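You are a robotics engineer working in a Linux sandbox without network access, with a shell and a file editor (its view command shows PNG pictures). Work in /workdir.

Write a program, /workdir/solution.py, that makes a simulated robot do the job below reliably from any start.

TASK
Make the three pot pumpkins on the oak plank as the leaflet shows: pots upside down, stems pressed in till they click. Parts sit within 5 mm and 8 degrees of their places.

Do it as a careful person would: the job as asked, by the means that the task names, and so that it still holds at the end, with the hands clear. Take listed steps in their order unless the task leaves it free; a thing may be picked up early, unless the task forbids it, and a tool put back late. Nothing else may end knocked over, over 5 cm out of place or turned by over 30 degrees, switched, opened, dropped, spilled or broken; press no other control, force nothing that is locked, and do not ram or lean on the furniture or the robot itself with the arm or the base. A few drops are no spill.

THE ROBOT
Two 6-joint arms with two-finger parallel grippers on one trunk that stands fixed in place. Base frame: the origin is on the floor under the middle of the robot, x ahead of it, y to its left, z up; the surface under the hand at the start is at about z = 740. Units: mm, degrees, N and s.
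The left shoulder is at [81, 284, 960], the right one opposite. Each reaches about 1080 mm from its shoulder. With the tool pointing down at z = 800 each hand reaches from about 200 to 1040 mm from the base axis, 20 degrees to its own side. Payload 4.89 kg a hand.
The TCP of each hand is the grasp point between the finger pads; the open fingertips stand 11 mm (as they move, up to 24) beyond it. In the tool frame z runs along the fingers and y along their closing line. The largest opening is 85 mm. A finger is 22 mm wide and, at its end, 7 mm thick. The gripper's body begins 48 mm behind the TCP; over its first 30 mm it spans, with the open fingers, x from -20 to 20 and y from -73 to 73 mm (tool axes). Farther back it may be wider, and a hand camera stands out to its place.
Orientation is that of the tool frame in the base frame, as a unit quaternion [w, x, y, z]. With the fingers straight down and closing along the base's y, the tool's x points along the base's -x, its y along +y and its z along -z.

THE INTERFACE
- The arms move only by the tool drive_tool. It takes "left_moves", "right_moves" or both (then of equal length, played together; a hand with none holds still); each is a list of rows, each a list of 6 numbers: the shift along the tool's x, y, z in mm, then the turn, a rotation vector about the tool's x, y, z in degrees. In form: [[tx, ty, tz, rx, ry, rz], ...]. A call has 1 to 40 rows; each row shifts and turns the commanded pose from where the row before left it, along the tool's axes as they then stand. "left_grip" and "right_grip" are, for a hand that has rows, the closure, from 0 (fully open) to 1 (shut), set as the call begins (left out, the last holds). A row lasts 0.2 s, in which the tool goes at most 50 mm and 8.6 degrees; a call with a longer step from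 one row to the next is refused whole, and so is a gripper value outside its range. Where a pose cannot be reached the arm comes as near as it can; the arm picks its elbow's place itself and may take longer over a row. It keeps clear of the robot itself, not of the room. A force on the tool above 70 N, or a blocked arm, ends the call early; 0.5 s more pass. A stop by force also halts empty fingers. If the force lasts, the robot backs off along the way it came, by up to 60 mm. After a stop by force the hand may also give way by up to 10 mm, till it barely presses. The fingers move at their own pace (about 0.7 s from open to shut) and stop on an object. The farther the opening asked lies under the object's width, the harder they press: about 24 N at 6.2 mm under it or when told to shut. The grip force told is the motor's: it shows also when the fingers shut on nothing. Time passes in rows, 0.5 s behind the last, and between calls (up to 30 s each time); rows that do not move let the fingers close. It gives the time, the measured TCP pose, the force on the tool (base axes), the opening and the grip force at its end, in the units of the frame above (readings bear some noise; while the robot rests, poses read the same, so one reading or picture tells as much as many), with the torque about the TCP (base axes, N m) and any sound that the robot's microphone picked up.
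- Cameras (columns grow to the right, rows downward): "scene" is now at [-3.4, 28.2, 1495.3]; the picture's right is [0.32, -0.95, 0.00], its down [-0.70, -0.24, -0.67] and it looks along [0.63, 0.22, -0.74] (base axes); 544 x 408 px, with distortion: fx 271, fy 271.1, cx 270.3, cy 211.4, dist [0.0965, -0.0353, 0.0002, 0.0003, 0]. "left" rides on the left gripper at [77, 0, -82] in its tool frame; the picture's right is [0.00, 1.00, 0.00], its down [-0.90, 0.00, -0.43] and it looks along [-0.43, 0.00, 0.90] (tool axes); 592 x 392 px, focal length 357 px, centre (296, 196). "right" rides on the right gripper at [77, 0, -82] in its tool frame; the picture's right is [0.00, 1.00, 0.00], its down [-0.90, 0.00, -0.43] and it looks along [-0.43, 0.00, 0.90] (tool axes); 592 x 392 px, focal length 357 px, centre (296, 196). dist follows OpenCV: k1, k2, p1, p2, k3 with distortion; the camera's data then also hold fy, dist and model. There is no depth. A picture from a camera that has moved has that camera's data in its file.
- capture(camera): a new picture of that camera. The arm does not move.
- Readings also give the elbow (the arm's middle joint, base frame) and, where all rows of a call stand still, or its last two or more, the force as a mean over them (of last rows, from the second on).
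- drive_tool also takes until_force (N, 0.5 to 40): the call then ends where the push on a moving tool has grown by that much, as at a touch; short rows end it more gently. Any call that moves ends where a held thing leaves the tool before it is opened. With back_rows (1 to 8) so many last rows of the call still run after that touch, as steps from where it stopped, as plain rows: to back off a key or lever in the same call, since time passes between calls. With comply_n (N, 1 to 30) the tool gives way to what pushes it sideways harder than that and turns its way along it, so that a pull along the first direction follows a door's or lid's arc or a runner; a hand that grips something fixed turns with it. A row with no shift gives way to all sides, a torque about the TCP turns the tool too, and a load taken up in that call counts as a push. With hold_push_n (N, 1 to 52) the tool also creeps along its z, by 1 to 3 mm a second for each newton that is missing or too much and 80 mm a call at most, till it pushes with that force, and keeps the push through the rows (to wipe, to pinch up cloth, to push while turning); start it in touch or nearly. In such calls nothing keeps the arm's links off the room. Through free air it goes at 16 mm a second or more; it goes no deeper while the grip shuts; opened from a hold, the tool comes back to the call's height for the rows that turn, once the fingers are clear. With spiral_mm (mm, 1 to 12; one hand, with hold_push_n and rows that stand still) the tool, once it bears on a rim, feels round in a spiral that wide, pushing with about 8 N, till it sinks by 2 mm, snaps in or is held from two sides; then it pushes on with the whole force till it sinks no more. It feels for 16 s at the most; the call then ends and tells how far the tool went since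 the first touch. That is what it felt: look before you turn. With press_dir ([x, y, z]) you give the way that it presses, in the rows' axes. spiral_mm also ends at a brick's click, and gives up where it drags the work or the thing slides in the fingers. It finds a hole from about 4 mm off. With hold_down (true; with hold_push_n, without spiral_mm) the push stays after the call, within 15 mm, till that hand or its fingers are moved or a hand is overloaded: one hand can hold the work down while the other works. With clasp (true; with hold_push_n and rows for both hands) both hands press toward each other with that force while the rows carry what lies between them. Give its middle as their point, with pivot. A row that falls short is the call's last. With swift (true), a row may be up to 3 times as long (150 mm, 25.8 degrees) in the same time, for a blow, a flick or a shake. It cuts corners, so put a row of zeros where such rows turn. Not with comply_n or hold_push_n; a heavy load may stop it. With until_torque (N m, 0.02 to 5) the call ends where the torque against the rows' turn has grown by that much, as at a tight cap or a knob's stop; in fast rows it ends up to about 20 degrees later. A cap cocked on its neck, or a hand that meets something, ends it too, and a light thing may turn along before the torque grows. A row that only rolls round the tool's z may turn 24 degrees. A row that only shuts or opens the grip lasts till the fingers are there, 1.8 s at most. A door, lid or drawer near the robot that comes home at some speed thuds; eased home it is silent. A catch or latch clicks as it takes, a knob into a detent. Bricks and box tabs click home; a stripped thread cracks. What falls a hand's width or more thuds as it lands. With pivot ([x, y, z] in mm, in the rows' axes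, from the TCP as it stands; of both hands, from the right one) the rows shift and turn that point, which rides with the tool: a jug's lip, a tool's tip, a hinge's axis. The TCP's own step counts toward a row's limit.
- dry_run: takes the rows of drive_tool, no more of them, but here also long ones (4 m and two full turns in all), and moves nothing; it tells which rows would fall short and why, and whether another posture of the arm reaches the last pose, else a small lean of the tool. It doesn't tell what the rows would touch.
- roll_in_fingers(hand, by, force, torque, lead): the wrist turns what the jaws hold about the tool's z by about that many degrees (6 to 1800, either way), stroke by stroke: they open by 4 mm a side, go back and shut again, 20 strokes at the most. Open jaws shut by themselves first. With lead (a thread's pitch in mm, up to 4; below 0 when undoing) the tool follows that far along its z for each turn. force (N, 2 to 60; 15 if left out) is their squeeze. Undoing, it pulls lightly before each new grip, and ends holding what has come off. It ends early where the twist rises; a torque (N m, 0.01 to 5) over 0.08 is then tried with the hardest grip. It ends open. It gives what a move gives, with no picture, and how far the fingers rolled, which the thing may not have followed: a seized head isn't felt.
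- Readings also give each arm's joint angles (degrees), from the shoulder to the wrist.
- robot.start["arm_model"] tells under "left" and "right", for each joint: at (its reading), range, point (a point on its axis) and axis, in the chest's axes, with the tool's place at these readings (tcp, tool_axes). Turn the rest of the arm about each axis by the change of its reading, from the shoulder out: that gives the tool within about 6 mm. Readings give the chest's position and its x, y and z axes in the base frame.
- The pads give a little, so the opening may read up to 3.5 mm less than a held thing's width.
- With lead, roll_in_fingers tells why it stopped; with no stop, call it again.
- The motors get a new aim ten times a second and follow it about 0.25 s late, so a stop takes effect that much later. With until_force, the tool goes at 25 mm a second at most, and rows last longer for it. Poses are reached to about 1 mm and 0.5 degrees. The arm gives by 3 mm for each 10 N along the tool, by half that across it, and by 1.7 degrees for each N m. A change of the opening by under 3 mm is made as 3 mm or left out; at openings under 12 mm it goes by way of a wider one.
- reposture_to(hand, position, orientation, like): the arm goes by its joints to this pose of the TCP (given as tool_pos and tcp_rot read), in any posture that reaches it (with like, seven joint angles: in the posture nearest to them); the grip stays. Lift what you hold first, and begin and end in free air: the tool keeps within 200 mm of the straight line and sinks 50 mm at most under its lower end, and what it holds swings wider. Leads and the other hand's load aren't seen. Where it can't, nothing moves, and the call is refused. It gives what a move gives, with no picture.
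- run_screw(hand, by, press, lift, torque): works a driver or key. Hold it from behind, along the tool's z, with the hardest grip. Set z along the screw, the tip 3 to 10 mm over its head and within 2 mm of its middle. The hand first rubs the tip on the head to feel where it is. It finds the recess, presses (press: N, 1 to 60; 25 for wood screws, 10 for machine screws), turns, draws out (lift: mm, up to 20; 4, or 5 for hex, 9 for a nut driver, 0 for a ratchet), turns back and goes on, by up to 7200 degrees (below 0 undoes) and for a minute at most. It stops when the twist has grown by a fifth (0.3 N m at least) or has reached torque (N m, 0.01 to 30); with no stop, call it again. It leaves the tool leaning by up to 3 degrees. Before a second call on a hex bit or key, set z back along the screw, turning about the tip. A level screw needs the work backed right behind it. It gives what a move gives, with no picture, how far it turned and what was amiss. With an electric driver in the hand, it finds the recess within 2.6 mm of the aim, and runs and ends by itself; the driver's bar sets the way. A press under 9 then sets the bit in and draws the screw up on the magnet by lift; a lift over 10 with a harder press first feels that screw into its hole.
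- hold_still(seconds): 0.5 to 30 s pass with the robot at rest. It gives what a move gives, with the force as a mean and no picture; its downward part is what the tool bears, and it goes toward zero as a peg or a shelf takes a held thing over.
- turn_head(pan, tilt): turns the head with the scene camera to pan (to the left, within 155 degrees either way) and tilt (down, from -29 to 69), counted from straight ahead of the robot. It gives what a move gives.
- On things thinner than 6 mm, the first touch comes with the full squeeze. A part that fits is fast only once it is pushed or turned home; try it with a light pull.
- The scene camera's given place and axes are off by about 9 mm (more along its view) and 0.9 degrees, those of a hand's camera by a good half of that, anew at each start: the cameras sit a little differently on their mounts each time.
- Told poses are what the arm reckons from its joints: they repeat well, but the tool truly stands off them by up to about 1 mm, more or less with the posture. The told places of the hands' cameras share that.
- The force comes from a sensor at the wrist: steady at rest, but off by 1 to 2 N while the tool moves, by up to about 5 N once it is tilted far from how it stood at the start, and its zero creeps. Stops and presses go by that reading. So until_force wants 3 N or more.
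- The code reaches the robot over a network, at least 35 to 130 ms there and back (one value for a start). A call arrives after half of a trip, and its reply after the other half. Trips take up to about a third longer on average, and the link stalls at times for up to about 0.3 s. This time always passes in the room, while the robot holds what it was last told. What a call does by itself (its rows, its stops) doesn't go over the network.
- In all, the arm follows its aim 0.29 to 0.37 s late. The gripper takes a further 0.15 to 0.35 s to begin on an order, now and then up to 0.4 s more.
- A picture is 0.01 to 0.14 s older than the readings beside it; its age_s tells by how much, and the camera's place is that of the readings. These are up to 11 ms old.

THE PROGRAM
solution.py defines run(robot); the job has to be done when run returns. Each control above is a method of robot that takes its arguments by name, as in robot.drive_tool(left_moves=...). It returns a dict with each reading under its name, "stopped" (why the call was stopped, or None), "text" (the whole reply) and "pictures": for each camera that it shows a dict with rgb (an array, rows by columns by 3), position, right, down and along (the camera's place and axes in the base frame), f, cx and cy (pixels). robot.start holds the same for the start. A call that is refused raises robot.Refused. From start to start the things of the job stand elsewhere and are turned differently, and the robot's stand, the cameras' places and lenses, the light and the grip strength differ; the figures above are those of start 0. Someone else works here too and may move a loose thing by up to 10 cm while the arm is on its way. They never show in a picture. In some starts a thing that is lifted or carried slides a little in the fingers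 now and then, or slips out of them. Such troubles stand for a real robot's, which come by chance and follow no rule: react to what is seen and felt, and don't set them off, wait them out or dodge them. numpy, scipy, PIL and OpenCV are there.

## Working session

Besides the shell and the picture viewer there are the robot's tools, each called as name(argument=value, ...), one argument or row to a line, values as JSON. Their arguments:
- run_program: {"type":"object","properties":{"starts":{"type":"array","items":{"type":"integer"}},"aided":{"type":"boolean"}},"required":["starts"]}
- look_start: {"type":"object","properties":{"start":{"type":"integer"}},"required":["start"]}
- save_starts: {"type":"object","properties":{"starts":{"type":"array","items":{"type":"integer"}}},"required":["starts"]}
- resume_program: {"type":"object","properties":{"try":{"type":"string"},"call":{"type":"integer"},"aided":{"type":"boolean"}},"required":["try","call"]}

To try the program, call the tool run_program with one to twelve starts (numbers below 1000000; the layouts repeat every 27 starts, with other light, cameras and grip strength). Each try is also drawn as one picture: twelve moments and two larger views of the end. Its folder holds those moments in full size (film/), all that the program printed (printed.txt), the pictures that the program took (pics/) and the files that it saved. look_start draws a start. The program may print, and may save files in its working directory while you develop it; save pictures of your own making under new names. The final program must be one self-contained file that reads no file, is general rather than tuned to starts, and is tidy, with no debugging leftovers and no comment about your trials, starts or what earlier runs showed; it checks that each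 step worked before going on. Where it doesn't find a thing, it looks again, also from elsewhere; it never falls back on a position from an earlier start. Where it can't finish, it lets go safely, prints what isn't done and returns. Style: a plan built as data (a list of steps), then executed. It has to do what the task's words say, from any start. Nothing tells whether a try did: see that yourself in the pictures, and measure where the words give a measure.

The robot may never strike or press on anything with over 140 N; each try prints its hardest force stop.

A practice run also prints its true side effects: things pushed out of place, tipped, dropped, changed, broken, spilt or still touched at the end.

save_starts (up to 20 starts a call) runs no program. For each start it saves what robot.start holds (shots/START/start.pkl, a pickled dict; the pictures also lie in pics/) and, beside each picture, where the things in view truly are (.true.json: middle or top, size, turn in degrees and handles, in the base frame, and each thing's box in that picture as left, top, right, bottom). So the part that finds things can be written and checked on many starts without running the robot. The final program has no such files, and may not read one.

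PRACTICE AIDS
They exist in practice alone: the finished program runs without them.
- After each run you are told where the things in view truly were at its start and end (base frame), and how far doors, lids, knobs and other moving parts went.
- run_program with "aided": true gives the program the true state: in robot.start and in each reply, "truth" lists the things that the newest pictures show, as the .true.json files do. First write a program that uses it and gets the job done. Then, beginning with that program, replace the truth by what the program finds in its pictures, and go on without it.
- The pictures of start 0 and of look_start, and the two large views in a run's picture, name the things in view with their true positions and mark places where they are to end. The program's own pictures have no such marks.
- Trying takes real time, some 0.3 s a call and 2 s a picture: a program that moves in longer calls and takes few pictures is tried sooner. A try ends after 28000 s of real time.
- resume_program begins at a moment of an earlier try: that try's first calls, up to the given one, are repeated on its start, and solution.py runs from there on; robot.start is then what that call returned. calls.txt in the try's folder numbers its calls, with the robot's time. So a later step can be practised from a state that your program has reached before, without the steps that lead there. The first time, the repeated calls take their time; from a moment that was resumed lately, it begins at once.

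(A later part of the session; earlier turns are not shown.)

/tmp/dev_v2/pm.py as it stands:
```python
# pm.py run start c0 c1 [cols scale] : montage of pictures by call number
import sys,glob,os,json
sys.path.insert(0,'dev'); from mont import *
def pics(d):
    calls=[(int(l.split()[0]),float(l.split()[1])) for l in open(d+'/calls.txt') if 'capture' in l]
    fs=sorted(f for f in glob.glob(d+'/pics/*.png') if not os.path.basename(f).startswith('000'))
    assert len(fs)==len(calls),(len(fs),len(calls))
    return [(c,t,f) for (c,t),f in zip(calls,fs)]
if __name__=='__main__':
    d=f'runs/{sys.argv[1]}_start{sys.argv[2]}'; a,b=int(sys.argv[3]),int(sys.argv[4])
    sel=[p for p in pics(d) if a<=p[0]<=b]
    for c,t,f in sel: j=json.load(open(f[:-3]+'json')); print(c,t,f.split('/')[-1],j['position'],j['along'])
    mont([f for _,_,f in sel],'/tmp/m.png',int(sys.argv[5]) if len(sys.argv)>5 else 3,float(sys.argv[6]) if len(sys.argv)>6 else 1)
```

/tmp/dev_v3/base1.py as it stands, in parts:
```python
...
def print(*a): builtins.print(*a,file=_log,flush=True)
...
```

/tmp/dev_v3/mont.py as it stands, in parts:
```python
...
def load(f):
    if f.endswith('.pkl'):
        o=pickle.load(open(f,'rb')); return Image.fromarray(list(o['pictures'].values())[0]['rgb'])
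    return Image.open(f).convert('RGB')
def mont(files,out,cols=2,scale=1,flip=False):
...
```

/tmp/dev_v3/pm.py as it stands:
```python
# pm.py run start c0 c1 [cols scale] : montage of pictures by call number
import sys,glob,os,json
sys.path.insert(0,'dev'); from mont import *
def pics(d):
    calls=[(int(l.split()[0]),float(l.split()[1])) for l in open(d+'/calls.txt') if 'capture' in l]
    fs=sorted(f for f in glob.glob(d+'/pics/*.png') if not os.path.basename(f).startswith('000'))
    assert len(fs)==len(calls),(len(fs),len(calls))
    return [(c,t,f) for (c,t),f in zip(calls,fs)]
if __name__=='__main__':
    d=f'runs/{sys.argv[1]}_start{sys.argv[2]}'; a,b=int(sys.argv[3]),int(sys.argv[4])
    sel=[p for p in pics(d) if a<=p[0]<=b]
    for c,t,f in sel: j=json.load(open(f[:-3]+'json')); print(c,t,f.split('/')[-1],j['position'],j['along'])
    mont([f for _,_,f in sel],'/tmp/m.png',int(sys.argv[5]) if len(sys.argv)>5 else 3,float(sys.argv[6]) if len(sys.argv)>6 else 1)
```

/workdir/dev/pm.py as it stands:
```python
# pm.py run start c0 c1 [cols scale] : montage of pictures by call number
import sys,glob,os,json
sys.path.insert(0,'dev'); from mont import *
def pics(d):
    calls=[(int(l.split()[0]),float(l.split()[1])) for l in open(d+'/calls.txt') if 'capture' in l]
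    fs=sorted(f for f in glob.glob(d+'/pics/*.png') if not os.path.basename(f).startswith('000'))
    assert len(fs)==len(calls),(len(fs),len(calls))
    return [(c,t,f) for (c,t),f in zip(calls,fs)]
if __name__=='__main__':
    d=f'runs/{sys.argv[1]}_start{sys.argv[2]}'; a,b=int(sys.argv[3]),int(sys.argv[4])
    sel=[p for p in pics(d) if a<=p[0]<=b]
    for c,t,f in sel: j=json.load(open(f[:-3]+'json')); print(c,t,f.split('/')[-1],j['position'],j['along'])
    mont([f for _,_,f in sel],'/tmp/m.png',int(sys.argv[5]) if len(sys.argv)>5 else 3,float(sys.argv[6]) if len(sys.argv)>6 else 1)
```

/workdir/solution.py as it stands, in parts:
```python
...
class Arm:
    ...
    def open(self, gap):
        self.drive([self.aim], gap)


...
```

run_program(
  starts=[168,169,170,171,172,173,174,175,176,177,178,183],
)

```text
start 168: the program ran to its end; ended at 1310 s after 506 calls; force stops 0; side effects: none; picture: runs/030_start168/film.png
truly, at the start (base frame, mm): oak display plank middle [793.0, 82.0, 752.0], turned -91.0 degrees; large pumpkin pot middle [615.0, 396.0, 790.0], turned -89.0 degrees; burlap collar middle [575.0, -24.0, 761.0], turned -89.0 degrees; green maple leaf middle [671.0, -23.0, 766.0], turned -89.0 degrees; middle pumpkin pot middle [617.0, 286.0, 784.0], turned -89.0 degrees; burlap collar middle [576.0, -114.0, 761.0], turned -89.0 degrees; yellow maple leaf middle [673.0, -113.0, 766.0], turned -89.0 degrees; little pumpkin pot middle [619.0, 189.0, 778.0], turned -89.0 degrees; burlap collar middle [578.0, -204.0, 761.0], turned -89.0 degrees; red maple leaf middle [674.0, -203.0, 766.0], turned -89.0 degrees; birch twig stem middle [753.0, -182.0, 750.0], turned -56.0 degrees; cork stem middle [739.0, -239.0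, 751.0], turned 169.0 degrees; green knob stem middle [677.0, -384.0, 752.0], turned -113.0 degrees; pumpkin parts board middle [621.0, 61.0, 755.0], turned -89.0 degrees; cabinet handle middle [805.0, 375.0, 758.0], turned -78.0 degrees; burlap square middle [817.0, -201.0, 741.0], its own corners [[755.0, -152.0, 740.0], [770.0, -261.0, 740.0], [878.0, -250.0, 741.0], [864.0, -142.0, 741.0]], 100% lying open
truly, at the end (base frame, mm): oak display plank middle [793.0, 82.0, 752.0], turned -91.0 degrees; large pumpkin pot middle [794.0, 180.0, 799.0], turned 160.0 degrees; burlap collar middle [795.0, 179.0, 844.0], turned 87.0 degrees; green maple leaf middle [781.0, 188.0, 851.0], turned 59.0 degrees; middle pumpkin pot middle [792.0, 71.0, 793.0], turned -106.0 degrees; burlap collar middle [792.0, 70.0, 832.0], turned 87.0 degrees; yellow maple leaf middle [779.0, 66.0, 839.0], turned 110.0 degrees; little pumpkin pot middle [790.0, -25.0, 787.0], turned -95.0 degrees; burlap collar middle [790.0, -24.0, 820.0], turned -89.0 degrees; red maple leaf middle [775.0, -20.0, 827.0], turned 77.0 degrees; birch twig stem middle [794.0, 179.0, 863.0], turned -93.0 degrees; cork stem middle [792.0, 71.0, 848.0], turned 75.0 degrees; green knob stem middle [790.0, -25.0, 834.0], turned 142.0 degrees
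The three pumpkins are made.

start 169: the program ran to its end; ended at 1180 s after 472 calls; force stops 0; side effects: none; picture: runs/030_start169/film.png
truly, at the start (base frame, mm): oak display plank middle [948.0, 230.0, 752.0], turned -90.0 degrees; large pumpkin pot middle [783.0, 573.0, 790.0], turned -92.0 degrees; burlap collar middle [721.0, 155.0, 761.0], turned -92.0 degrees; green maple leaf middle [817.0, 152.0, 766.0], turned -92.0 degrees; middle pumpkin pot middle [779.0, 463.0, 784.0], turned -92.0 degrees; burlap collar middle [717.0, 65.0, 761.0], turned -92.0 degrees; yellow maple leaf middle [814.0, 62.0, 766.0], turned -92.0 degrees; little pumpkin pot middle [775.0, 366.0, 778.0], turned -92.0 degrees; burlap collar middle [714.0, -25.0, 761.0], turned -92.0 degrees; red maple leaf middle [811.0, -28.0, 766.0], turned -92.0 degrees; birch twig stem middle [835.0, -176.0, 749.0], turned 87.0 degrees; cork stem middle [678.0, -154.0, 758.0], turned 12.0 degrees; green knob stem middle [894.0, -70.0, 752.0], turned -19.0 degrees; pumpkin parts board middle [771.0, 238.0, 755.0], turned -92.0 degrees; cabinet handle middle [955.0, 525.0, 758.0], turned -78.0 degrees
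truly, at the end (base frame, mm): oak display plank middle [948.0, 230.0, 752.0], turned -90.0 degrees; large pumpkin pot middle [949.0, 328.0, 799.0], turned -129.0 degrees; burlap collar middle [949.0, 328.0, 844.0], turned 90.0 degrees; green maple leaf middle [937.0, 335.0, 851.0], turned 60.0 degrees; middle pumpkin pot middle [949.0, 219.0, 793.0], turned -115.0 degrees; burlap collar middle [948.0, 218.0, 832.0], turned -90.0 degrees; yellow maple leaf middle [935.0, 213.0, 839.0], turned 110.0 degrees; little pumpkin pot middle [948.0, 121.0, 787.0], turned -56.0 degrees; red maple leaf middle [933.0, 125.0, 827.0], turned 74.0 degrees; birch twig stem middle [949.0, 326.0, 863.0], turned -91.0 degrees; cork stem middle [949.0, 219.0, 848.0], turned 132.0 degrees; green knob stem middle [948.0, 121.0, 834.0], turned 161.0 degrees
truly, parts that move: glue gun trigger turns from 0 (shut) to 18 (open) degrees: -0 at the start, -0 to -0 on the way, -0 at the end
The three pumpkins are made.

start 170: the program ran to its end; ended at 1274 s after 510 calls; force stops 0; side effects: none; picture: runs/030_start170/film.png
truly, at the start (base frame, mm): oak display plank middle [948.0, 280.0, 752.0], turned -90.0 degrees; large pumpkin pot middle [753.0, 649.0, 790.0], turned -90.0 degrees; burlap collar middle [705.0, 230.0, 761.0], turned -90.0 degrees; green maple leaf middle [801.0, 229.0, 766.0], turned -90.0 degrees; middle pumpkin pot middle [752.0, 539.0, 784.0], turned -90.0 degrees; burlap collar middle [704.0, 140.0, 761.0], turned -90.0 degrees; yellow maple leaf middle [801.0, 139.0, 766.0], turned -90.0 degrees; little pumpkin pot middle [752.0, 442.0, 778.0], turned -90.0 degrees; burlap collar middle [704.0, 50.0, 761.0], turned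 -90.0 degrees; red maple leaf middle [801.0, 49.0, 766.0], turned -90.0 degrees; birch twig stem middle [666.0, -100.0, 749.0], turned 22.0 degrees; cork stem middle [837.0, -156.0, 751.0], turned 154.0 degrees; green knob stem middle [868.0, 2.0, 752.0], turned 101.0 degrees; pumpkin parts board middle [752.0, 314.0, 755.0], turned -90.0 degrees
truly, at the end (base frame, mm): oak display plank middle [948.0, 280.0, 752.0], turned -90.0 degrees; large pumpkin pot middle [946.0, 378.0, 799.0], turned -79.0 degrees; burlap collar middle [947.0, 379.0, 844.0], turned 90.0 degrees; green maple leaf middle [934.0, 385.0, 851.0], turned 60.0 degrees; middle pumpkin pot middle [950.0, 268.0, 793.0], turned -88.0 degrees; burlap collar middle [950.0, 267.0, 832.0], turned 88.0 degrees; yellow maple leaf middle [937.0, 263.0, 839.0], turned 109.0 degrees; little pumpkin pot middle [949.0, 171.0, 787.0], turned -76.0 degrees; burlap collar middle [949.0, 171.0, 820.0], turned 87.0 degrees; red maple leaf middle [935.0, 176.0, 827.0], turned 75.0 degrees; birch twig stem middle [946.0, 377.0, 863.0], turned -91.0 degrees; cork stem middle [950.0, 268.0, 848.0], turned -48.0 degrees; green knob stem middle [949.0, 171.0, 834.0], turned 140.0 degrees
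truly, parts that move: glue gun trigger turns from 0 (shut) to 18 (open) degrees: -0 at the start, -0 to -0 on the way, -0 at the end
The three pumpkins are made.

start 171: the program ran to its end; ended at 1173 s after 470 calls; force stops 0; side effects: none; picture: runs/030_start171/film.png
truly, at the start (base frame, mm): oak display plank middle [848.0, 180.0, 752.0], turned -90.0 degrees; large pumpkin pot middle [661.0, 517.0, 790.0], turned -89.0 degrees; burlap collar middle [621.0, 96.0, 761.0], turned -89.0 degrees; green maple leaf middle [717.0, 98.0, 766.0], turned -89.0 degrees; middle pumpkin pot middle [663.0, 407.0, 784.0], turned -89.0 degrees; burlap collar middle [623.0, 6.0, 761.0], turned -89.0 degrees; yellow maple leaf middle [719.0, 8.0, 766.0], turned -89.0 degrees; little pumpkin pot middle [664.0, 310.0, 778.0], turned -89.0 degrees; burlap collar middle [624.0, -84.0, 761.0], turned -89.0 degrees; red maple leaf middle [721.0, -82.0, 766.0], turned -89.0 degrees; birch twig stem middle [765.0, -243.0, 749.0], turned 51.0 degrees; cork stem middle [705.0, -266.0, 751.0], turned 50.0 degrees; green knob stem middle [575.0, -239.0, 752.0], turned -164.0 degrees; pumpkin parts board middle [666.0, 182.0, 755.0], turned -89.0 degrees; burlap square middle [867.0, -102.0, 741.0], its own corners [[805.0, -52.0, 740.0], [820.0, -161.0, 740.0], [928.0, -150.0, 741.0], [914.0, -42.0, 741.0]], 100% lying open; cabinet handle middle [855.0, 475.0, 758.0], turned -78.0 degrees
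truly, at the end (base frame, mm): oak display plank middle [848.0, 180.0, 752.0], turned -90.0 degrees; large pumpkin pot middle [849.0, 279.0, 799.0], turned -176.0 degrees; burlap collar middle [849.0, 279.0, 844.0], turned 88.0 degrees; green maple leaf middle [836.0, 286.0, 851.0], turned 60.0 degrees; middle pumpkin pot middle [848.0, 168.0, 793.0], turned -78.0 degrees; burlap collar middle [849.0, 168.0, 832.0], turned -90.0 degrees; yellow maple leaf middle [835.0, 165.0, 839.0], turned 110.0 degrees; little pumpkin pot middle [847.0, 73.0, 787.0], turned -56.0 degrees; burlap collar middle [847.0, 74.0, 820.0], turned -90.0 degrees; red maple leaf middle [833.0, 78.0, 827.0], turned 76.0 degrees; birch twig stem middle [849.0, 277.0, 863.0], turned -90.0 degrees; cork stem middle [848.0, 168.0, 848.0], turned 88.0 degrees; green knob stem middle [847.0, 73.0, 834.0], turned 160.0 degrees
truly, parts that move: glue gun switch slides from 0 (shut) to 12 (open) mm: 0 at the start, 0 to 0 on the way, 0 at the end
The three pumpkins are made.

start 172: the program ran to its end; ended at 1257 s after 489 calls; force stops 0; side effects: none; picture: runs/030_start172/film.png
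truly, at the start (base frame, mm): oak display plank middle [898.0, 230.0, 752.0], turned -90.0 degrees; large pumpkin pot middle [711.0, 572.0, 790.0], turned -89.0 degrees; burlap collar middle [672.0, 152.0, 761.0], turned -89.0 degrees; green maple leaf middle [768.0, 153.0, 766.0], turned -89.0 degrees; middle pumpkin pot middle [713.0, 462.0, 784.0], turned -89.0 degrees; burlap collar middle [673.0, 62.0, 761.0], turned -89.0 degrees; yellow maple leaf middle [770.0, 63.0, 766.0], turned -89.0 degrees; little pumpkin pot middle [715.0, 365.0, 778.0], turned -89.0 degrees; burlap collar middle [675.0, -28.0, 761.0], turned -89.0 degrees; red maple leaf middle [772.0, -27.0, 766.0], turned -89.0 degrees; birch twig stem middle [682.0, -179.0, 749.0], turned -46.0 degrees; cork stem middle [625.0, -197.0, 751.0], turned 131.0 degrees; green knob stem middle [796.0, -234.0, 752.0], turned -19.0 degrees; pumpkin parts board middle [717.0, 237.0, 755.0], turned -89.0 degrees; cabinet handle middle [905.0, 525.0, 758.0], turned -78.0 degrees; pot pumpkin leaflet middle [1052.0, 245.0, 860.0], turned -90.0 degrees
truly, at the end (base frame, mm): oak display plank middle [898.0, 230.0, 752.0], turned -90.0 degrees; large pumpkin pot middle [899.0, 328.0, 799.0], turned 177.0 degrees; burlap collar middle [899.0, 328.0, 844.0], turned 89.0 degrees; green maple leaf middle [887.0, 335.0, 851.0], turned 60.0 degrees; middle pumpkin pot middle [898.0, 218.0, 793.0], turned -137.0 degrees; burlap collar middle [899.0, 218.0, 832.0], turned 89.0 degrees; yellow maple leaf middle [883.0, 213.0, 839.0], turned 110.0 degrees; little pumpkin pot middle [899.0, 122.0, 787.0], turned -125.0 degrees; red maple leaf middle [886.0, 126.0, 827.0], turned 76.0 degrees; birch twig stem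 middle [899.0, 327.0, 863.0], turned -91.0 degrees; cork stem middle [898.0, 218.0, 848.0], turned 28.0 degrees; green knob stem middle [899.0, 122.0, 834.0], turned 156.0 degrees
The three pumpkins are made.

start 173: the program ran to its end; ended at 1168 s after 474 calls; force stops 0; side effects: none; picture: runs/030_start173/film.png
truly, at the start (base frame, mm): oak display plank middle [898.0, 130.0, 752.0], turned -90.0 degrees; large pumpkin pot middle [725.0, 465.0, 790.0], turned -90.0 degrees; burlap collar middle [678.0, 45.0, 761.0], turned -90.0 degrees; green maple leaf middle [774.0, 45.0, 766.0], turned -90.0 degrees; middle pumpkin pot middle [725.0, 355.0, 784.0], turned -90.0 degrees; burlap collar middle [678.0, -45.0, 761.0], turned -90.0 degrees; yellow maple leaf middle [774.0, -45.0, 766.0], turned -90.0 degrees; little pumpkin pot middle [725.0, 258.0, 778.0], turned -90.0 degrees; burlap collar middle [678.0, -135.0, 761.0], turned -90.0 degrees; red maple leaf middle [774.0, -135.0, 766.0], turned -90.0 degrees; birch twig stem middle [589.0, -38.0, 749.0], turned -108.0 degrees; cork stem middle [609.0, -191.0, 751.0], turned -155.0 degrees; green knob stem middle [873.0, -93.0, 752.0], turned 17.0 degrees; cabinet handle middle [905.0, 425.0, 758.0], turned -78.0 degrees; pumpkin parts board middle [725.0, 130.0, 755.0], turned -90.0 degrees; cabinet knob middle [1015.0, 390.0, 756.0], turned -90.0 degrees
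truly, at the end (base frame, mm): oak display plank middle [898.0, 130.0, 752.0], turned -90.0 degrees; large pumpkin pot middle [896.0, 227.0, 799.0], turned -57.0 degrees; burlap collar middle [896.0, 227.0, 844.0], turned 90.0 degrees; green maple leaf middle [883.0, 235.0, 851.0], turned 60.0 degrees; middle pumpkin pot middle [897.0, 118.0, 793.0], turned -93.0 degrees; burlap collar middle [896.0, 118.0, 832.0], turned -90.0 degrees; yellow maple leaf middle [883.0, 113.0, 839.0], turned 110.0 degrees; little pumpkin pot middle [899.0, 23.0, 787.0], turned -88.0 degrees; burlap collar middle [898.0, 23.0, 820.0], turned -90.0 degrees; red maple leaf middle [885.0, 27.0, 827.0], turned 76.0 degrees; birch twig stem middle [896.0, 226.0, 863.0], turned -90.0 degrees; cork stem middle [897.0, 118.0, 848.0], turned 91.0 degrees; green knob stem middle [899.0, 23.0, 834.0], turned -141.0 degrees
truly, parts that move: glue gun trigger turns from 0 (shut) to 18 (open) degrees: -0 at the start, -0 to -0 on the way, -0 at the end
The three pumpkins are made.

start 174: the program ran to its end; ended at 1260 s after 494 calls; force stops 0; side effects: none; picture: runs/030_start174/film.png
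truly, at the start (base frame, mm): oak display plank middle [898.0, 180.0, 752.0], turned -90.0 degrees; large pumpkin pot middle [733.0, 562.0, 790.0], turned -91.0 degrees; burlap collar middle [679.0, 143.0, 761.0], turned -91.0 degrees; green maple leaf middle [775.0, 141.0, 766.0], turned -91.0 degrees; middle pumpkin pot middle [731.0, 452.0, 784.0], turned -91.0 degrees; burlap collar middle [677.0, 53.0, 761.0], turned -91.0 degrees; yellow maple leaf middle [773.0, 51.0, 766.0], turned -91.0 degrees; little pumpkin pot middle [729.0, 355.0, 778.0], turned -91.0 degrees; burlap collar middle [675.0, -37.0, 761.0], turned -91.0 degrees; red maple leaf middle [772.0, -39.0, 766.0], turned -91.0 degrees; birch twig stem middle [756.0, -207.0, 749.0], turned -107.0 degrees; cork stem middle [812.0, -199.0, 751.0], turned -65.0 degrees; green knob stem middle [703.0, -184.0, 755.0], turned -10.0 degrees; pumpkin parts board middle [727.0, 227.0, 755.0], turned -91.0 degrees
truly, at the end (base frame, mm): oak display plank middle [898.0, 180.0, 752.0], turned -90.0 degrees; large pumpkin pot middle [897.0, 278.0, 799.0], turned -170.0 degrees; burlap collar middle [897.0, 278.0, 844.0], turned 89.0 degrees; green maple leaf middle [885.0, 284.0, 851.0], turned 60.0 degrees; middle pumpkin pot middle [898.0, 168.0, 793.0], turned -92.0 degrees; burlap collar middle [898.0, 168.0, 832.0], turned 89.0 degrees; yellow maple leaf middle [883.0, 162.0, 839.0], turned 110.0 degrees; little pumpkin pot middle [899.0, 73.0, 787.0], turned -92.0 degrees; burlap collar middle [899.0, 72.0, 820.0], turned 87.0 degrees; red maple leaf middle [885.0, 77.0, 827.0], turned 76.0 degrees; birch twig stem middle [897.0, 277.0, 863.0], turned -90.0 degrees; cork stem middle [898.0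, 168.0, 848.0], turned 161.0 degrees; green knob stem middle [899.0, 73.0, 834.0], turned 153.0 degrees
truly, parts that move: glue gun switch slides from 0 (shut) to 12 (open) mm: 0 at the start, 0 to 0 on the way, 0 at the end; glue gun trigger turns from 0 (shut) to 18 (open) degrees: -0 at the start, -0 to -0 on the way, -0 at the end
The three pumpkins are made.

start 175: the program ran to its end; ended at 1279 s after 510 calls; force stops 0; side effects: none; picture: runs/030_start175/film.png
truly, at the start (base frame, mm): oak display plank middle [941.0, 241.0, 752.0], turned -91.0 degrees; large pumpkin pot middle [773.0, 595.0, 790.0], turned -92.0 degrees; burlap collar middle [715.0, 176.0, 761.0], turned -92.0 degrees; green maple leaf middle [812.0, 173.0, 766.0], turned -92.0 degrees; middle pumpkin pot middle [771.0, 485.0, 784.0], turned -92.0 degrees; burlap collar middle [713.0, 86.0, 761.0], turned -92.0 degrees; yellow maple leaf middle [809.0, 83.0, 766.0], turned -92.0 degrees; little pumpkin pot middle [768.0, 388.0, 778.0], turned -92.0 degrees; burlap collar middle [711.0, -4.0, 761.0], turned -92.0 degrees; red maple leaf middle [807.0, -6.0, 766.0], turned -92.0 degrees; birch twig stem middle [689.0, -169.0, 749.0], turned 77.0 degrees; cork stem middle [889.0, -144.0, 751.0], turned -25.0 degrees; green knob stem middle [871.0, -105.0, 755.0], turned -81.0 degrees; pumpkin parts board middle [765.0, 260.0, 755.0], turned -92.0 degrees
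truly, at the end (base frame, mm): oak display plank middle [942.0, 240.0, 752.0], turned -91.0 degrees; large pumpkin pot middle [945.0, 338.0, 799.0], turned -108.0 degrees; burlap collar middle [945.0, 338.0, 844.0], turned 89.0 degrees; green maple leaf middle [934.0, 345.0, 851.0], turned 59.0 degrees; middle pumpkin pot middle [942.0, 228.0, 793.0], turned -104.0 degrees; burlap collar middle [942.0, 227.0, 832.0], turned 89.0 degrees; yellow maple leaf middle [929.0, 222.0, 839.0], turned 109.0 degrees; little pumpkin pot middle [938.0, 132.0, 787.0], turned -97.0 degrees; burlap collar middle [938.0, 132.0, 820.0], turned 86.0 degrees; red maple leaf middle [923.0, 136.0, 827.0], turned 74.0 degrees; birch twig stem middle [945.0, 337.0, 863.0], turned -91.0 degrees; cork stem middle [942.0, 228.0, 848.0], turned 135.0 degrees; green knob stem middle [938.0, 132.0, 834.0], turned -123.0 degrees
truly, parts that move: glue gun switch slides from 0 (shut) to 12 (open) mm: 0 at the start, 0 to 0 on the way, 0 at the end; glue gun trigger turns from 0 (shut) to 18 (open) degrees: -0 at the start, -0 to -0 on the way, -0 at the end
The three pumpkins are made.

start 176: the program ran to its end; ended at 1341 s after 539 calls; force stops 0; side effects: none; picture: runs/030_start176/film.png
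truly, at the start (base frame, mm): oak display plank middle [948.0, 130.0, 752.0], turned -90.0 degrees; large pumpkin pot middle [763.0, 500.0, 790.0], turned -88.0 degrees; burlap collar middle [729.0, 78.0, 761.0], turned -88.0 degrees; green maple leaf middle [825.0, 81.0, 766.0], turned -88.0 degrees; middle pumpkin pot middle [766.0, 390.0, 784.0], turned -88.0 degrees; burlap collar middle [731.0, -12.0, 761.0], turned -88.0 degrees; yellow maple leaf middle [828.0, -9.0, 766.0], turned -88.0 degrees; little pumpkin pot middle [769.0, 293.0, 778.0], turned -88.0 degrees; burlap collar middle [734.0, -102.0, 761.0], turned -88.0 degrees; red maple leaf middle [830.0, -99.0, 766.0], turned -88.0 degrees; birch twig stem middle [876.0, -292.0, 749.0], turned -120.0 degrees; cork stem middle [889.0, -151.0, 751.0], turned 11.0 degrees; green knob stem middle [645.0, -218.0, 752.0], turned -176.0 degrees; pumpkin parts board middle [773.0, 165.0, 755.0], turned -88.0 degrees
truly, at the end (base frame, mm): oak display plank middle [948.0, 130.0, 752.0], turned -90.0 degrees; large pumpkin pot middle [947.0, 227.0, 799.0], turned -32.0 degrees; burlap collar middle [947.0, 227.0, 844.0], turned 90.0 degrees; green maple leaf middle [935.0, 235.0, 851.0], turned 60.0 degrees; middle pumpkin pot middle [950.0, 118.0, 793.0], turned -62.0 degrees; burlap collar middle [950.0, 117.0, 832.0], turned -92.0 degrees; yellow maple leaf middle [937.0, 113.0, 839.0], turned 110.0 degrees; little pumpkin pot middle [950.0, 22.0, 787.0], turned -80.0 degrees; burlap collar middle [950.0, 22.0, 820.0], turned -90.0 degrees; red maple leaf middle [935.0, 26.0, 827.0], turned 75.0 degrees; birch twig stem middle [947.0, 226.0, 863.0], turned -91.0 degrees; cork stem middle [950.0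, 118.0, 848.0], turned 70.0 degrees; green knob stem middle [950.0, 22.0, 834.0], turned 19.0 degrees
truly, parts that move: glue gun switch slides from 0 (shut) to 12 (open) mm: 0 at the start, 0 to 0 on the way, 0 at the end; glue gun trigger turns from 0 (shut) to 18 (open) degrees: -0 at the start, -0 to -0 on the way, -0 at the end
The three pumpkins are made.

start 177: the program ran to its end; ended at 1328 s after 541 calls; force stops 0; side effects: none; picture: runs/030_start177/film.png
truly, at the start (base frame, mm): oak display plank middle [998.0, 130.0, 752.0], turned -90.0 degrees; large pumpkin pot middle [827.0, 484.0, 790.0], turned -90.0 degrees; burlap collar middle [780.0, 64.0, 761.0], turned -90.0 degrees; green maple leaf middle [877.0, 64.0, 766.0], turned -90.0 degrees; middle pumpkin pot middle [827.0, 374.0, 784.0], turned -90.0 degrees; burlap collar middle [780.0, -26.0, 761.0], turned -90.0 degrees; yellow maple leaf middle [877.0, -26.0, 766.0], turned -90.0 degrees; little pumpkin pot middle [827.0, 277.0, 778.0], turned -90.0 degrees; burlap collar middle [781.0, -116.0, 761.0], turned -90.0 degrees; red maple leaf middle [877.0, -116.0, 766.0], turned -90.0 degrees; birch twig stem middle [878.0, -298.0, 749.0], turned 17.0 degrees; cork stem middle [700.0, -70.0, 751.0], turned 146.0 degrees; green knob stem middle [743.0, -291.0, 752.0], turned 4.0 degrees; burlap square middle [1017.0, -152.0, 741.0], its own corners [[955.0, -102.0, 740.0], [970.0, -211.0, 740.0], [1078.0, -200.0, 741.0], [1064.0, -92.0, 741.0]], 100% lying open; pumpkin parts board middle [827.0, 149.0, 755.0], turned -90.0 degrees
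truly, at the end (base frame, mm): oak display plank middle [998.0, 130.0, 752.0], turned -90.0 degrees; large pumpkin pot middle [998.0, 227.0, 799.0], turned 133.0 degrees; burlap collar middle [999.0, 227.0, 844.0], turned -92.0 degrees; green maple leaf middle [986.0, 235.0, 851.0], turned 60.0 degrees; middle pumpkin pot middle [998.0, 118.0, 793.0], turned -82.0 degrees; burlap collar middle [999.0, 117.0, 832.0], turned -88.0 degrees; yellow maple leaf middle [984.0, 113.0, 839.0], turned 110.0 degrees; little pumpkin pot middle [998.0, 23.0, 787.0], turned -98.0 degrees; burlap collar middle [999.0, 21.0, 820.0], turned -91.0 degrees; red maple leaf middle [985.0, 24.0, 827.0], turned 78.0 degrees; birch twig stem middle [998.0, 226.0, 863.0], turned -89.0 degrees; cork stem middle [998.0, 118.0, 848.0], turned 35.0 degrees; green knob stem middle [998.0, 23.0, 834.0], turned -148.0 degrees
truly, parts that move: glue gun trigger turns from 0 (shut) to 18 (open) degrees: -0 at the start, -0 to -0 on the way, -0 at the end
The three pumpkins are made.

start 178: the program ran to its end; ended at 1242 s after 487 calls; force stops 0; side effects: none; picture: runs/030_start178/film.png
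truly, at the start (base frame, mm): oak display plank middle [798.0, 80.0, 752.0], turned -90.0 degrees; large pumpkin pot middle [627.0, 434.0, 790.0], turned -92.0 degrees; burlap collar middle [568.0, 16.0, 761.0], turned -92.0 degrees; green maple leaf middle [664.0, 13.0, 766.0], turned -92.0 degrees; middle pumpkin pot middle [623.0, 325.0, 784.0], turned -92.0 degrees; burlap collar middle [565.0, -74.0, 761.0], turned -92.0 degrees; yellow maple leaf middle [662.0, -77.0, 766.0], turned -92.0 degrees; little pumpkin pot middle [621.0, 228.0, 778.0], turned -92.0 degrees; burlap collar middle [563.0, -164.0, 761.0], turned -92.0 degrees; red maple leaf middle [659.0, -167.0, 766.0], turned -92.0 degrees; birch twig stem middle [680.0, -315.0, 749.0], turned 104.0 degrees; cork stem middle [612.0, -358.0, 751.0], turned -132.0 degrees; green knob stem middle [630.0, -282.0, 761.0], turned 22.0 degrees; pumpkin parts board middle [617.0, 100.0, 755.0], turned -92.0 degrees; burlap square middle [817.0, -202.0, 741.0], its own corners [[755.0, -152.0, 740.0], [770.0, -261.0, 740.0], [878.0, -250.0, 741.0], [864.0, -142.0, 741.0]], 100% lying open; cabinet handle middle [805.0, 375.0, 758.0], turned -78.0 degrees
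truly, at the end (base frame, mm): oak display plank middle [798.0, 80.0, 752.0], turned -90.0 degrees; large pumpkin pot middle [798.0, 177.0, 799.0], turned -32.0 degrees; burlap collar middle [798.0, 177.0, 844.0], turned -90.0 degrees; green maple leaf middle [785.0, 184.0, 851.0], turned 60.0 degrees; middle pumpkin pot middle [797.0, 68.0, 793.0], turned -74.0 degrees; burlap collar middle [797.0, 68.0, 832.0], turned -90.0 degrees; yellow maple leaf middle [782.0, 62.0, 839.0], turned 110.0 degrees; little pumpkin pot middle [799.0, -28.0, 787.0], turned -50.0 degrees; burlap collar middle [799.0, -28.0, 820.0], turned -91.0 degrees; red maple leaf middle [784.0, -24.0, 827.0], turned 75.0 degrees; birch twig stem middle [798.0, 176.0, 863.0], turned -92.0 degrees; cork stem middle [797.0, 68.0, 848.0], turned 106.0 degrees; green knob stem middle [799.0, -28.0, 834.0], turned -162.0 degrees
truly, parts that move: glue gun switch slides from 0 (shut) to 12 (open) mm: 0 at the start, 0 to 0 on the way, 0 at the end; glue gun trigger turns from 0 (shut) to 18 (open) degrees: -0 at the start, -0 to -0 on the way, -0 at the end
The three pumpkins are made.

start 183: the program ran to its end; ended at 1387 s after 540 calls; force stops 0; side effects: none; picture: runs/030_start183/film.png
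truly, at the start (base frame, mm): oak display plank middle [794.0, 186.0, 752.0], turned -91.0 degrees; large pumpkin pot middle [608.0, 492.0, 790.0], turned -90.0 degrees; burlap collar middle [559.0, 72.0, 761.0], turned -90.0 degrees; green maple leaf middle [656.0, 72.0, 766.0], turned -90.0 degrees; middle pumpkin pot middle [608.0, 382.0, 784.0], turned -90.0 degrees; burlap collar middle [559.0, -18.0, 761.0], turned -90.0 degrees; yellow maple leaf middle [655.0, -18.0, 766.0], turned -90.0 degrees; little pumpkin pot middle [607.0, 285.0, 778.0], turned -90.0 degrees; burlap collar middle [558.0, -108.0, 761.0], turned -90.0 degrees; red maple leaf middle [655.0, -108.0, 766.0], turned -90.0 degrees; birch twig stem middle [759.0, -93.0, 750.0], turned 113.0 degrees; cork stem middle [724.0, -174.0, 753.0], turned -76.0 degrees; green knob stem middle [513.0, -244.0, 755.0], turned 50.0 degrees; pumpkin parts board middle [607.0, 157.0, 755.0], turned -90.0 degrees; burlap square middle [817.0, -102.0, 741.0], its own corners [[755.0, -52.0, 740.0], [770.0, -161.0, 740.0], [878.0, -150.0, 741.0], [864.0, -42.0, 741.0]], 100% lying open; pot pumpkin leaflet middle [952.0, 195.0, 860.0], turned -90.0 degrees
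truly, at the end (base frame, mm): oak display plank middle [794.0, 186.0, 752.0], turned -91.0 degrees; large pumpkin pot middle [793.0, 283.0, 799.0], turned 13.0 degrees; burlap collar middle [792.0, 283.0, 844.0], turned -90.0 degrees; green maple leaf middle [780.0, 291.0, 851.0], turned 59.0 degrees; middle pumpkin pot middle [791.0, 174.0, 793.0], turned -81.0 degrees; burlap collar middle [791.0, 174.0, 832.0], turned -94.0 degrees; yellow maple leaf middle [777.0, 170.0, 839.0], turned 106.0 degrees; little pumpkin pot middle [790.0, 79.0, 787.0], turned -179.0 degrees; red maple leaf middle [775.0, 84.0, 827.0], turned 74.0 degrees; birch twig stem middle [793.0, 282.0, 863.0], turned -92.0 degrees; cork stem middle [791.0, 174.0, 848.0], turned 154.0 degrees; green knob stem middle [790.0, 79.0, 834.0], turned -115.0 degrees
truly, parts that move: glue gun trigger turns from 0 (shut) to 18 (open) degrees: -0 at the start, -0 to -0 on the way, -0 at the end
The three pumpkins are made.
```

```bash
cd /workdir && pkill -f mem.log; sort -k3 -n /tmp/mem.log | head -2; tail -1 /tmp/mem.log; cmp solution.py runs/030_start168/solution.py && echo same
cat > dev/t64.py <<'EOF'
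import sys,json,glob; sys.path.insert(0,'dev'); from pm import pics
for d in sorted(glob.glob('runs/%s_*'%sys.argv[1])):
    P=pics(d); out=''; prev=0; marks=[]
    seq=[]
    for c,t,f in P:
        j=json.load(open(f[:-3]+'json')); a=j['along']
        insp=abs(a[2]+0.861)<0.012 and j['position'][2]>915
        seq.append((c-prev-1,insp,c)); prev=c
    s=' '.join(f"{n}{'i' if i else ''}" for n,i,c in seq[18:])
    odd=[]
    for k in range(19,len(seq)-1):
        n,i,c=seq[k]
        if not i and not seq[k-1][1] and seq[k-2][1] and seq[k+1][1]: odd.append(('after lift',c))
        if not i and seq[k-1][1] and seq[k+1][1]: odd.append(('after look',c))
    print(d[-3:],len(P),odd)
EOF
python3 dev/t64.py 030; echo; python3 dev/t64.py 029
python3 - <<'EOF'
import numpy as np
D={168:(793,82,-91,[(794,180),(792,71),(790,-25)],[(795,179),(792,70),(790,-24)],[59,110,77],-93),
169:(948,230,-90,[(949,328),(949,219),(948,121)],[(949,328),(948,218),None],[60,110,74],-91),
170:(948,280,-90,[(946,378),(950,268),(949,171)],[(947,379),(950,267),(949,171)],[60,109,75],-91),
171:(848,180,-90,[(849,279),(848,168),(847,73)],[(849,279),(849,168),(847,74)],[60,110,76],-90),
172:(898,230,-90,[(899,328),(898,218),(899,122)],[(899,328),(899,218),None],[60,110,76],-91),
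173:(898,130,-90,[(896,227),(897,118),(899,23)],[(896,227),(896,118),(898,23)],[60,110,76],-90),
174:(898,180,-90,[(897,278),(898,168),(899,73)],[(897,278),(898,168),(899,72)],[60,110,76],-90),
175:(942,240,-91,[(945,338),(942,228),(938,132)],[(945,338),(942,227),(938,132)],[59,109,74],-91),
176:(948,130,-90,[(947,227),(950,118),(950,22)],[(947,227),(950,117),(950,22)],[60,110,75],-91),
177:(998,130,-90,[(998,227),(998,118),(998,23)],[(999,227),(999,117),(999,21)],[60,110,78],-89),
178:(798,80,-90,[(798,177),(797,68),(799,-28)],[(798,177),(797,68),(799,-28)],[60,110,75],-92),
183:(794,186,-91,[(793,283),(791,174),(790,79)],[(792,283),(791,174),None],[59,106,74],-92)}
for s,(x,y,a,p,c,l,b) in D.items():
    u=np.array([np.cos(np.radians(a)),np.sin(np.radians(a))]); g=[np.array([x,y])+k*u for k in (-98,12,108)]
    print(s,round(max(np.hypot(*(np.array(q)-h)) for q,h in list(zip(p,g))+list(zip(c,g)) if q),1),'mm',max([abs(v-a-t) for v,t in zip(l,(150,200,165))]+[abs(b-a)]),'deg')
EOF
```

```text
08:14:24 MemAvailable: 903572 kB oom_kill 2
08:14:21 MemAvailable: 904108 kB oom_kill 2
08:50:03 MemAvailable: 3643020 kB oom_kill 2
same
168 167 [('after look', 125), ('after lift', 264)]
169 154 [('after look', 72), ('after look', 80), ('after look', 166), ('after look', 328)]
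170 163 [('after look', 124), ('after look', 196), ('after lift', 327), ('after look', 402)]
171 153 []
172 161 [('after lift', 313)]
173 153 [('after look', 73), ('after look', 397)]
174 159 [('after look', 224), ('after look', 328), ('after look', 459), ('after look', 463)]
175 163 [('after lift', 72), ('after look', 141), ('after lift', 344)]
176 175 []
177 170 []
178 159 []
183 180 []

156 18 []
157 158 [('after look', 394)]
158 160 [('after look', 89)]
159 158 []
160 173 [('after look', 343), ('after lift', 349), ('after look', 437)]
161 213 []
162 175 [('after lift', 205), ('after lift', 308)]
163 169 []
164 161 []
165 153 []
166 178 []
167 199 [('after look', 180)]
168 2.3 mm 3 deg
169 1.4 mm 1 deg
170 2.2 mm 1 deg
171 2.2 mm 1 deg
172 1.0 mm 1 deg
173 2.2 mm 1 deg
174 1.4 mm 1 deg
175 2.1 mm 0 deg
176 2.2 mm 1 deg
177 1.4 mm 3 deg
178 1.0 mm 2 deg
183 3.8 mm 3 deg
```

View /workdir/runs/030_start183/film.png

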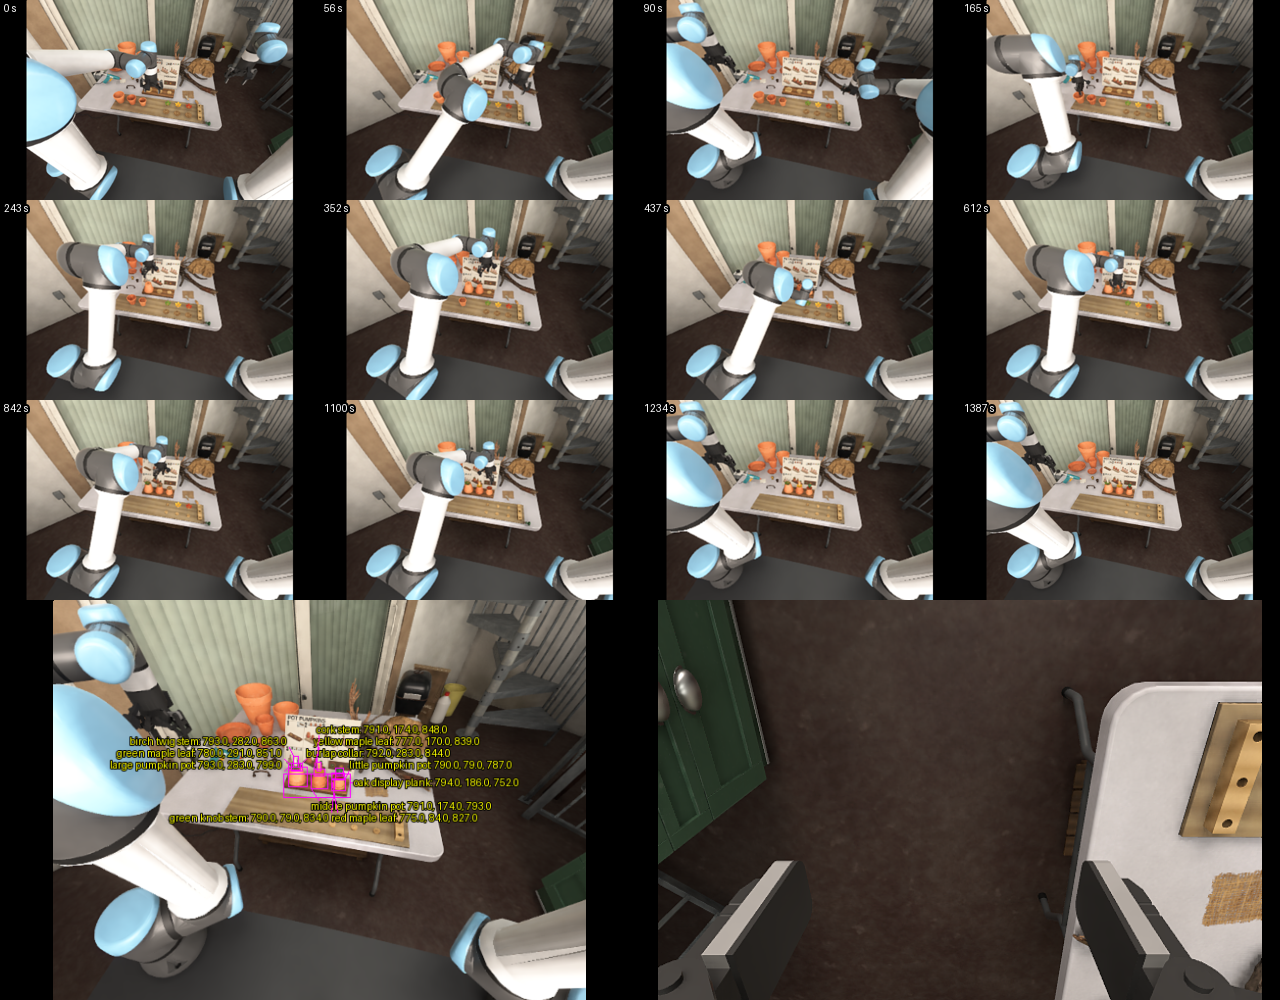

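```bash
cd /workdir && cat > dev/t65.py <<'EOF'
import sys; sys.path.insert(0,'dev'); from pm import pics; from mont import mont
cases={168:[125,264],169:[72,166,328],170:[124,196,327,402],172:[313],173:[73,397],174:[224,328,459],175:[72,141,344]}
fs=[]
for s,cs in cases.items():
    P=pics(f'runs/030_start{s}')
    for c in cs:
        k=[p[0] for p in P].index(c); fs+=[p[2] for p in P[k-2:k+4]]; print(s,c,P[k][2][-14:])
mont(fs,'/tmp/m1.png',12,0.22)
fs=[]
for s in (169,172,183):
    P=pics(f'runs/030_start{s}'); fs+=[p[2] for p in P[-4:]]
mont(fs,'/tmp/m2.png',4,0.6)
EOF
python3 dev/t65.py
```

```text
168 125 /153_right.png
168 264 s/304_left.png
169 72 s/090_left.png
169 166 s/195_left.png
169 328 s/368_left.png
170 124 s/150_left.png
170 196 s/229_left.png
170 327 s/368_left.png
170 402 s/447_left.png
172 313 s/354_left.png
173 73 s/093_left.png
173 397 s/442_left.png
174 224 s/260_left.png
174 328 s/370_left.png
174 459 s/507_left.png
175 72 s/091_left.png
175 141 s/169_left.png
175 344 s/386_left.png
```

View /tmp/m1.png

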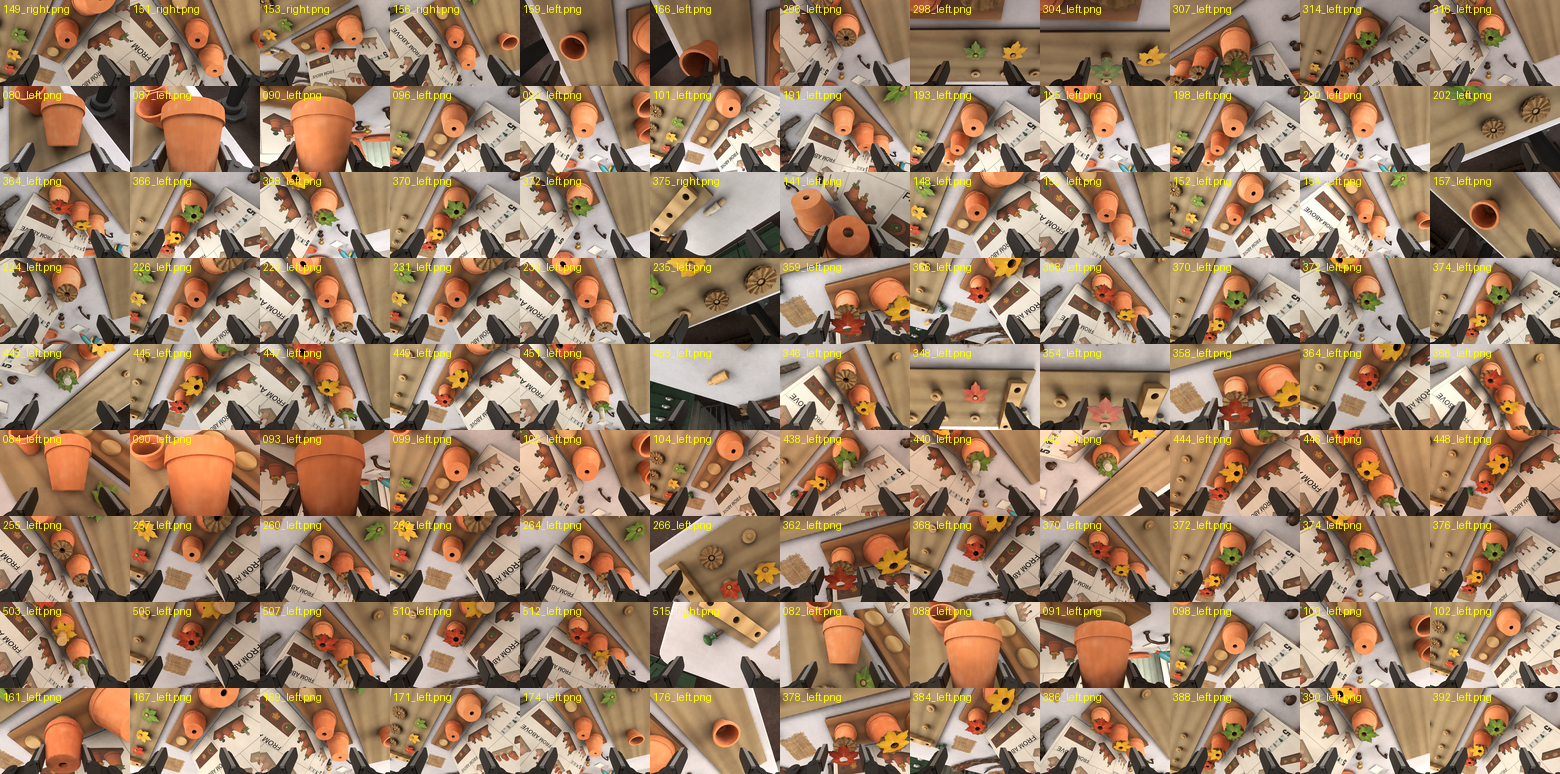

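View /tmp/m2.png

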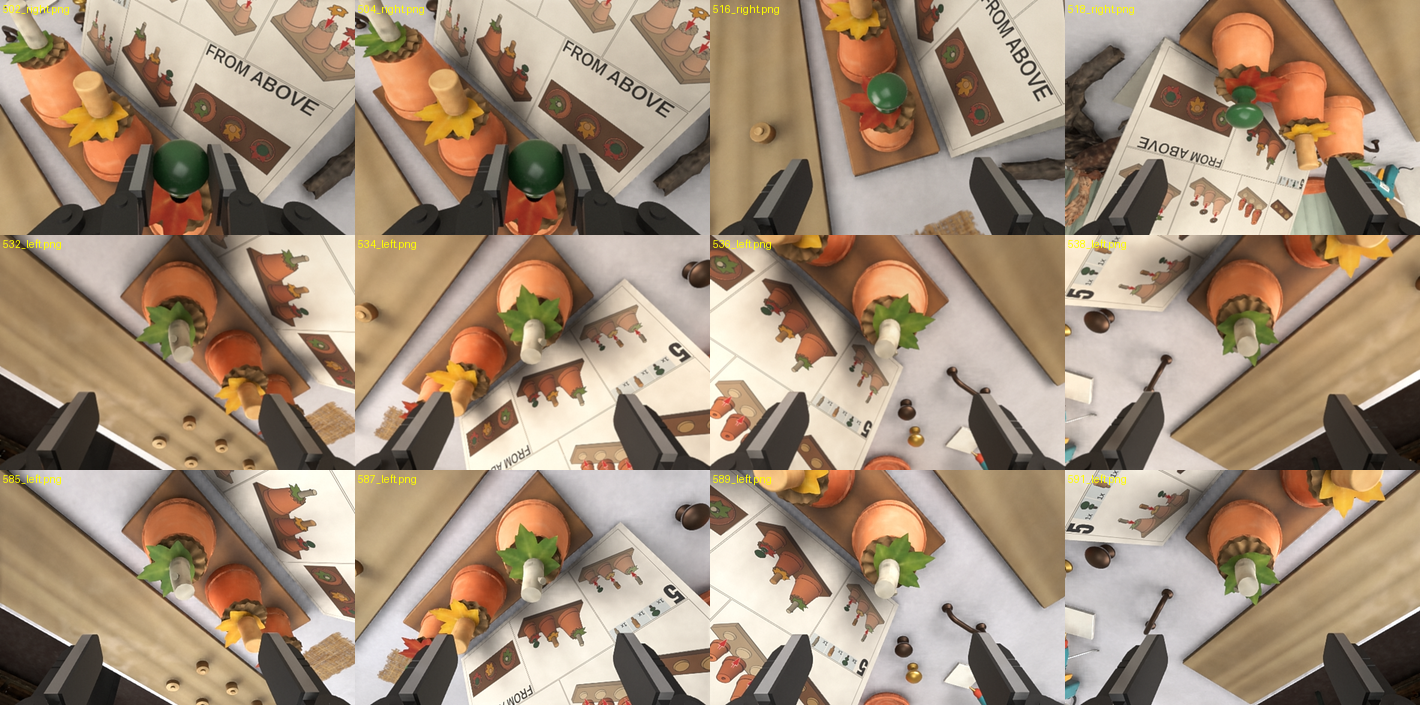

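```bash
cd /workdir && for s in 176 177 183; do python3 dev/pm.py 030 $s 40 700 14 0.19 >/dev/null; cp /tmp/m.png /tmp/m_$s.png; done
```

```text
(no output)
```

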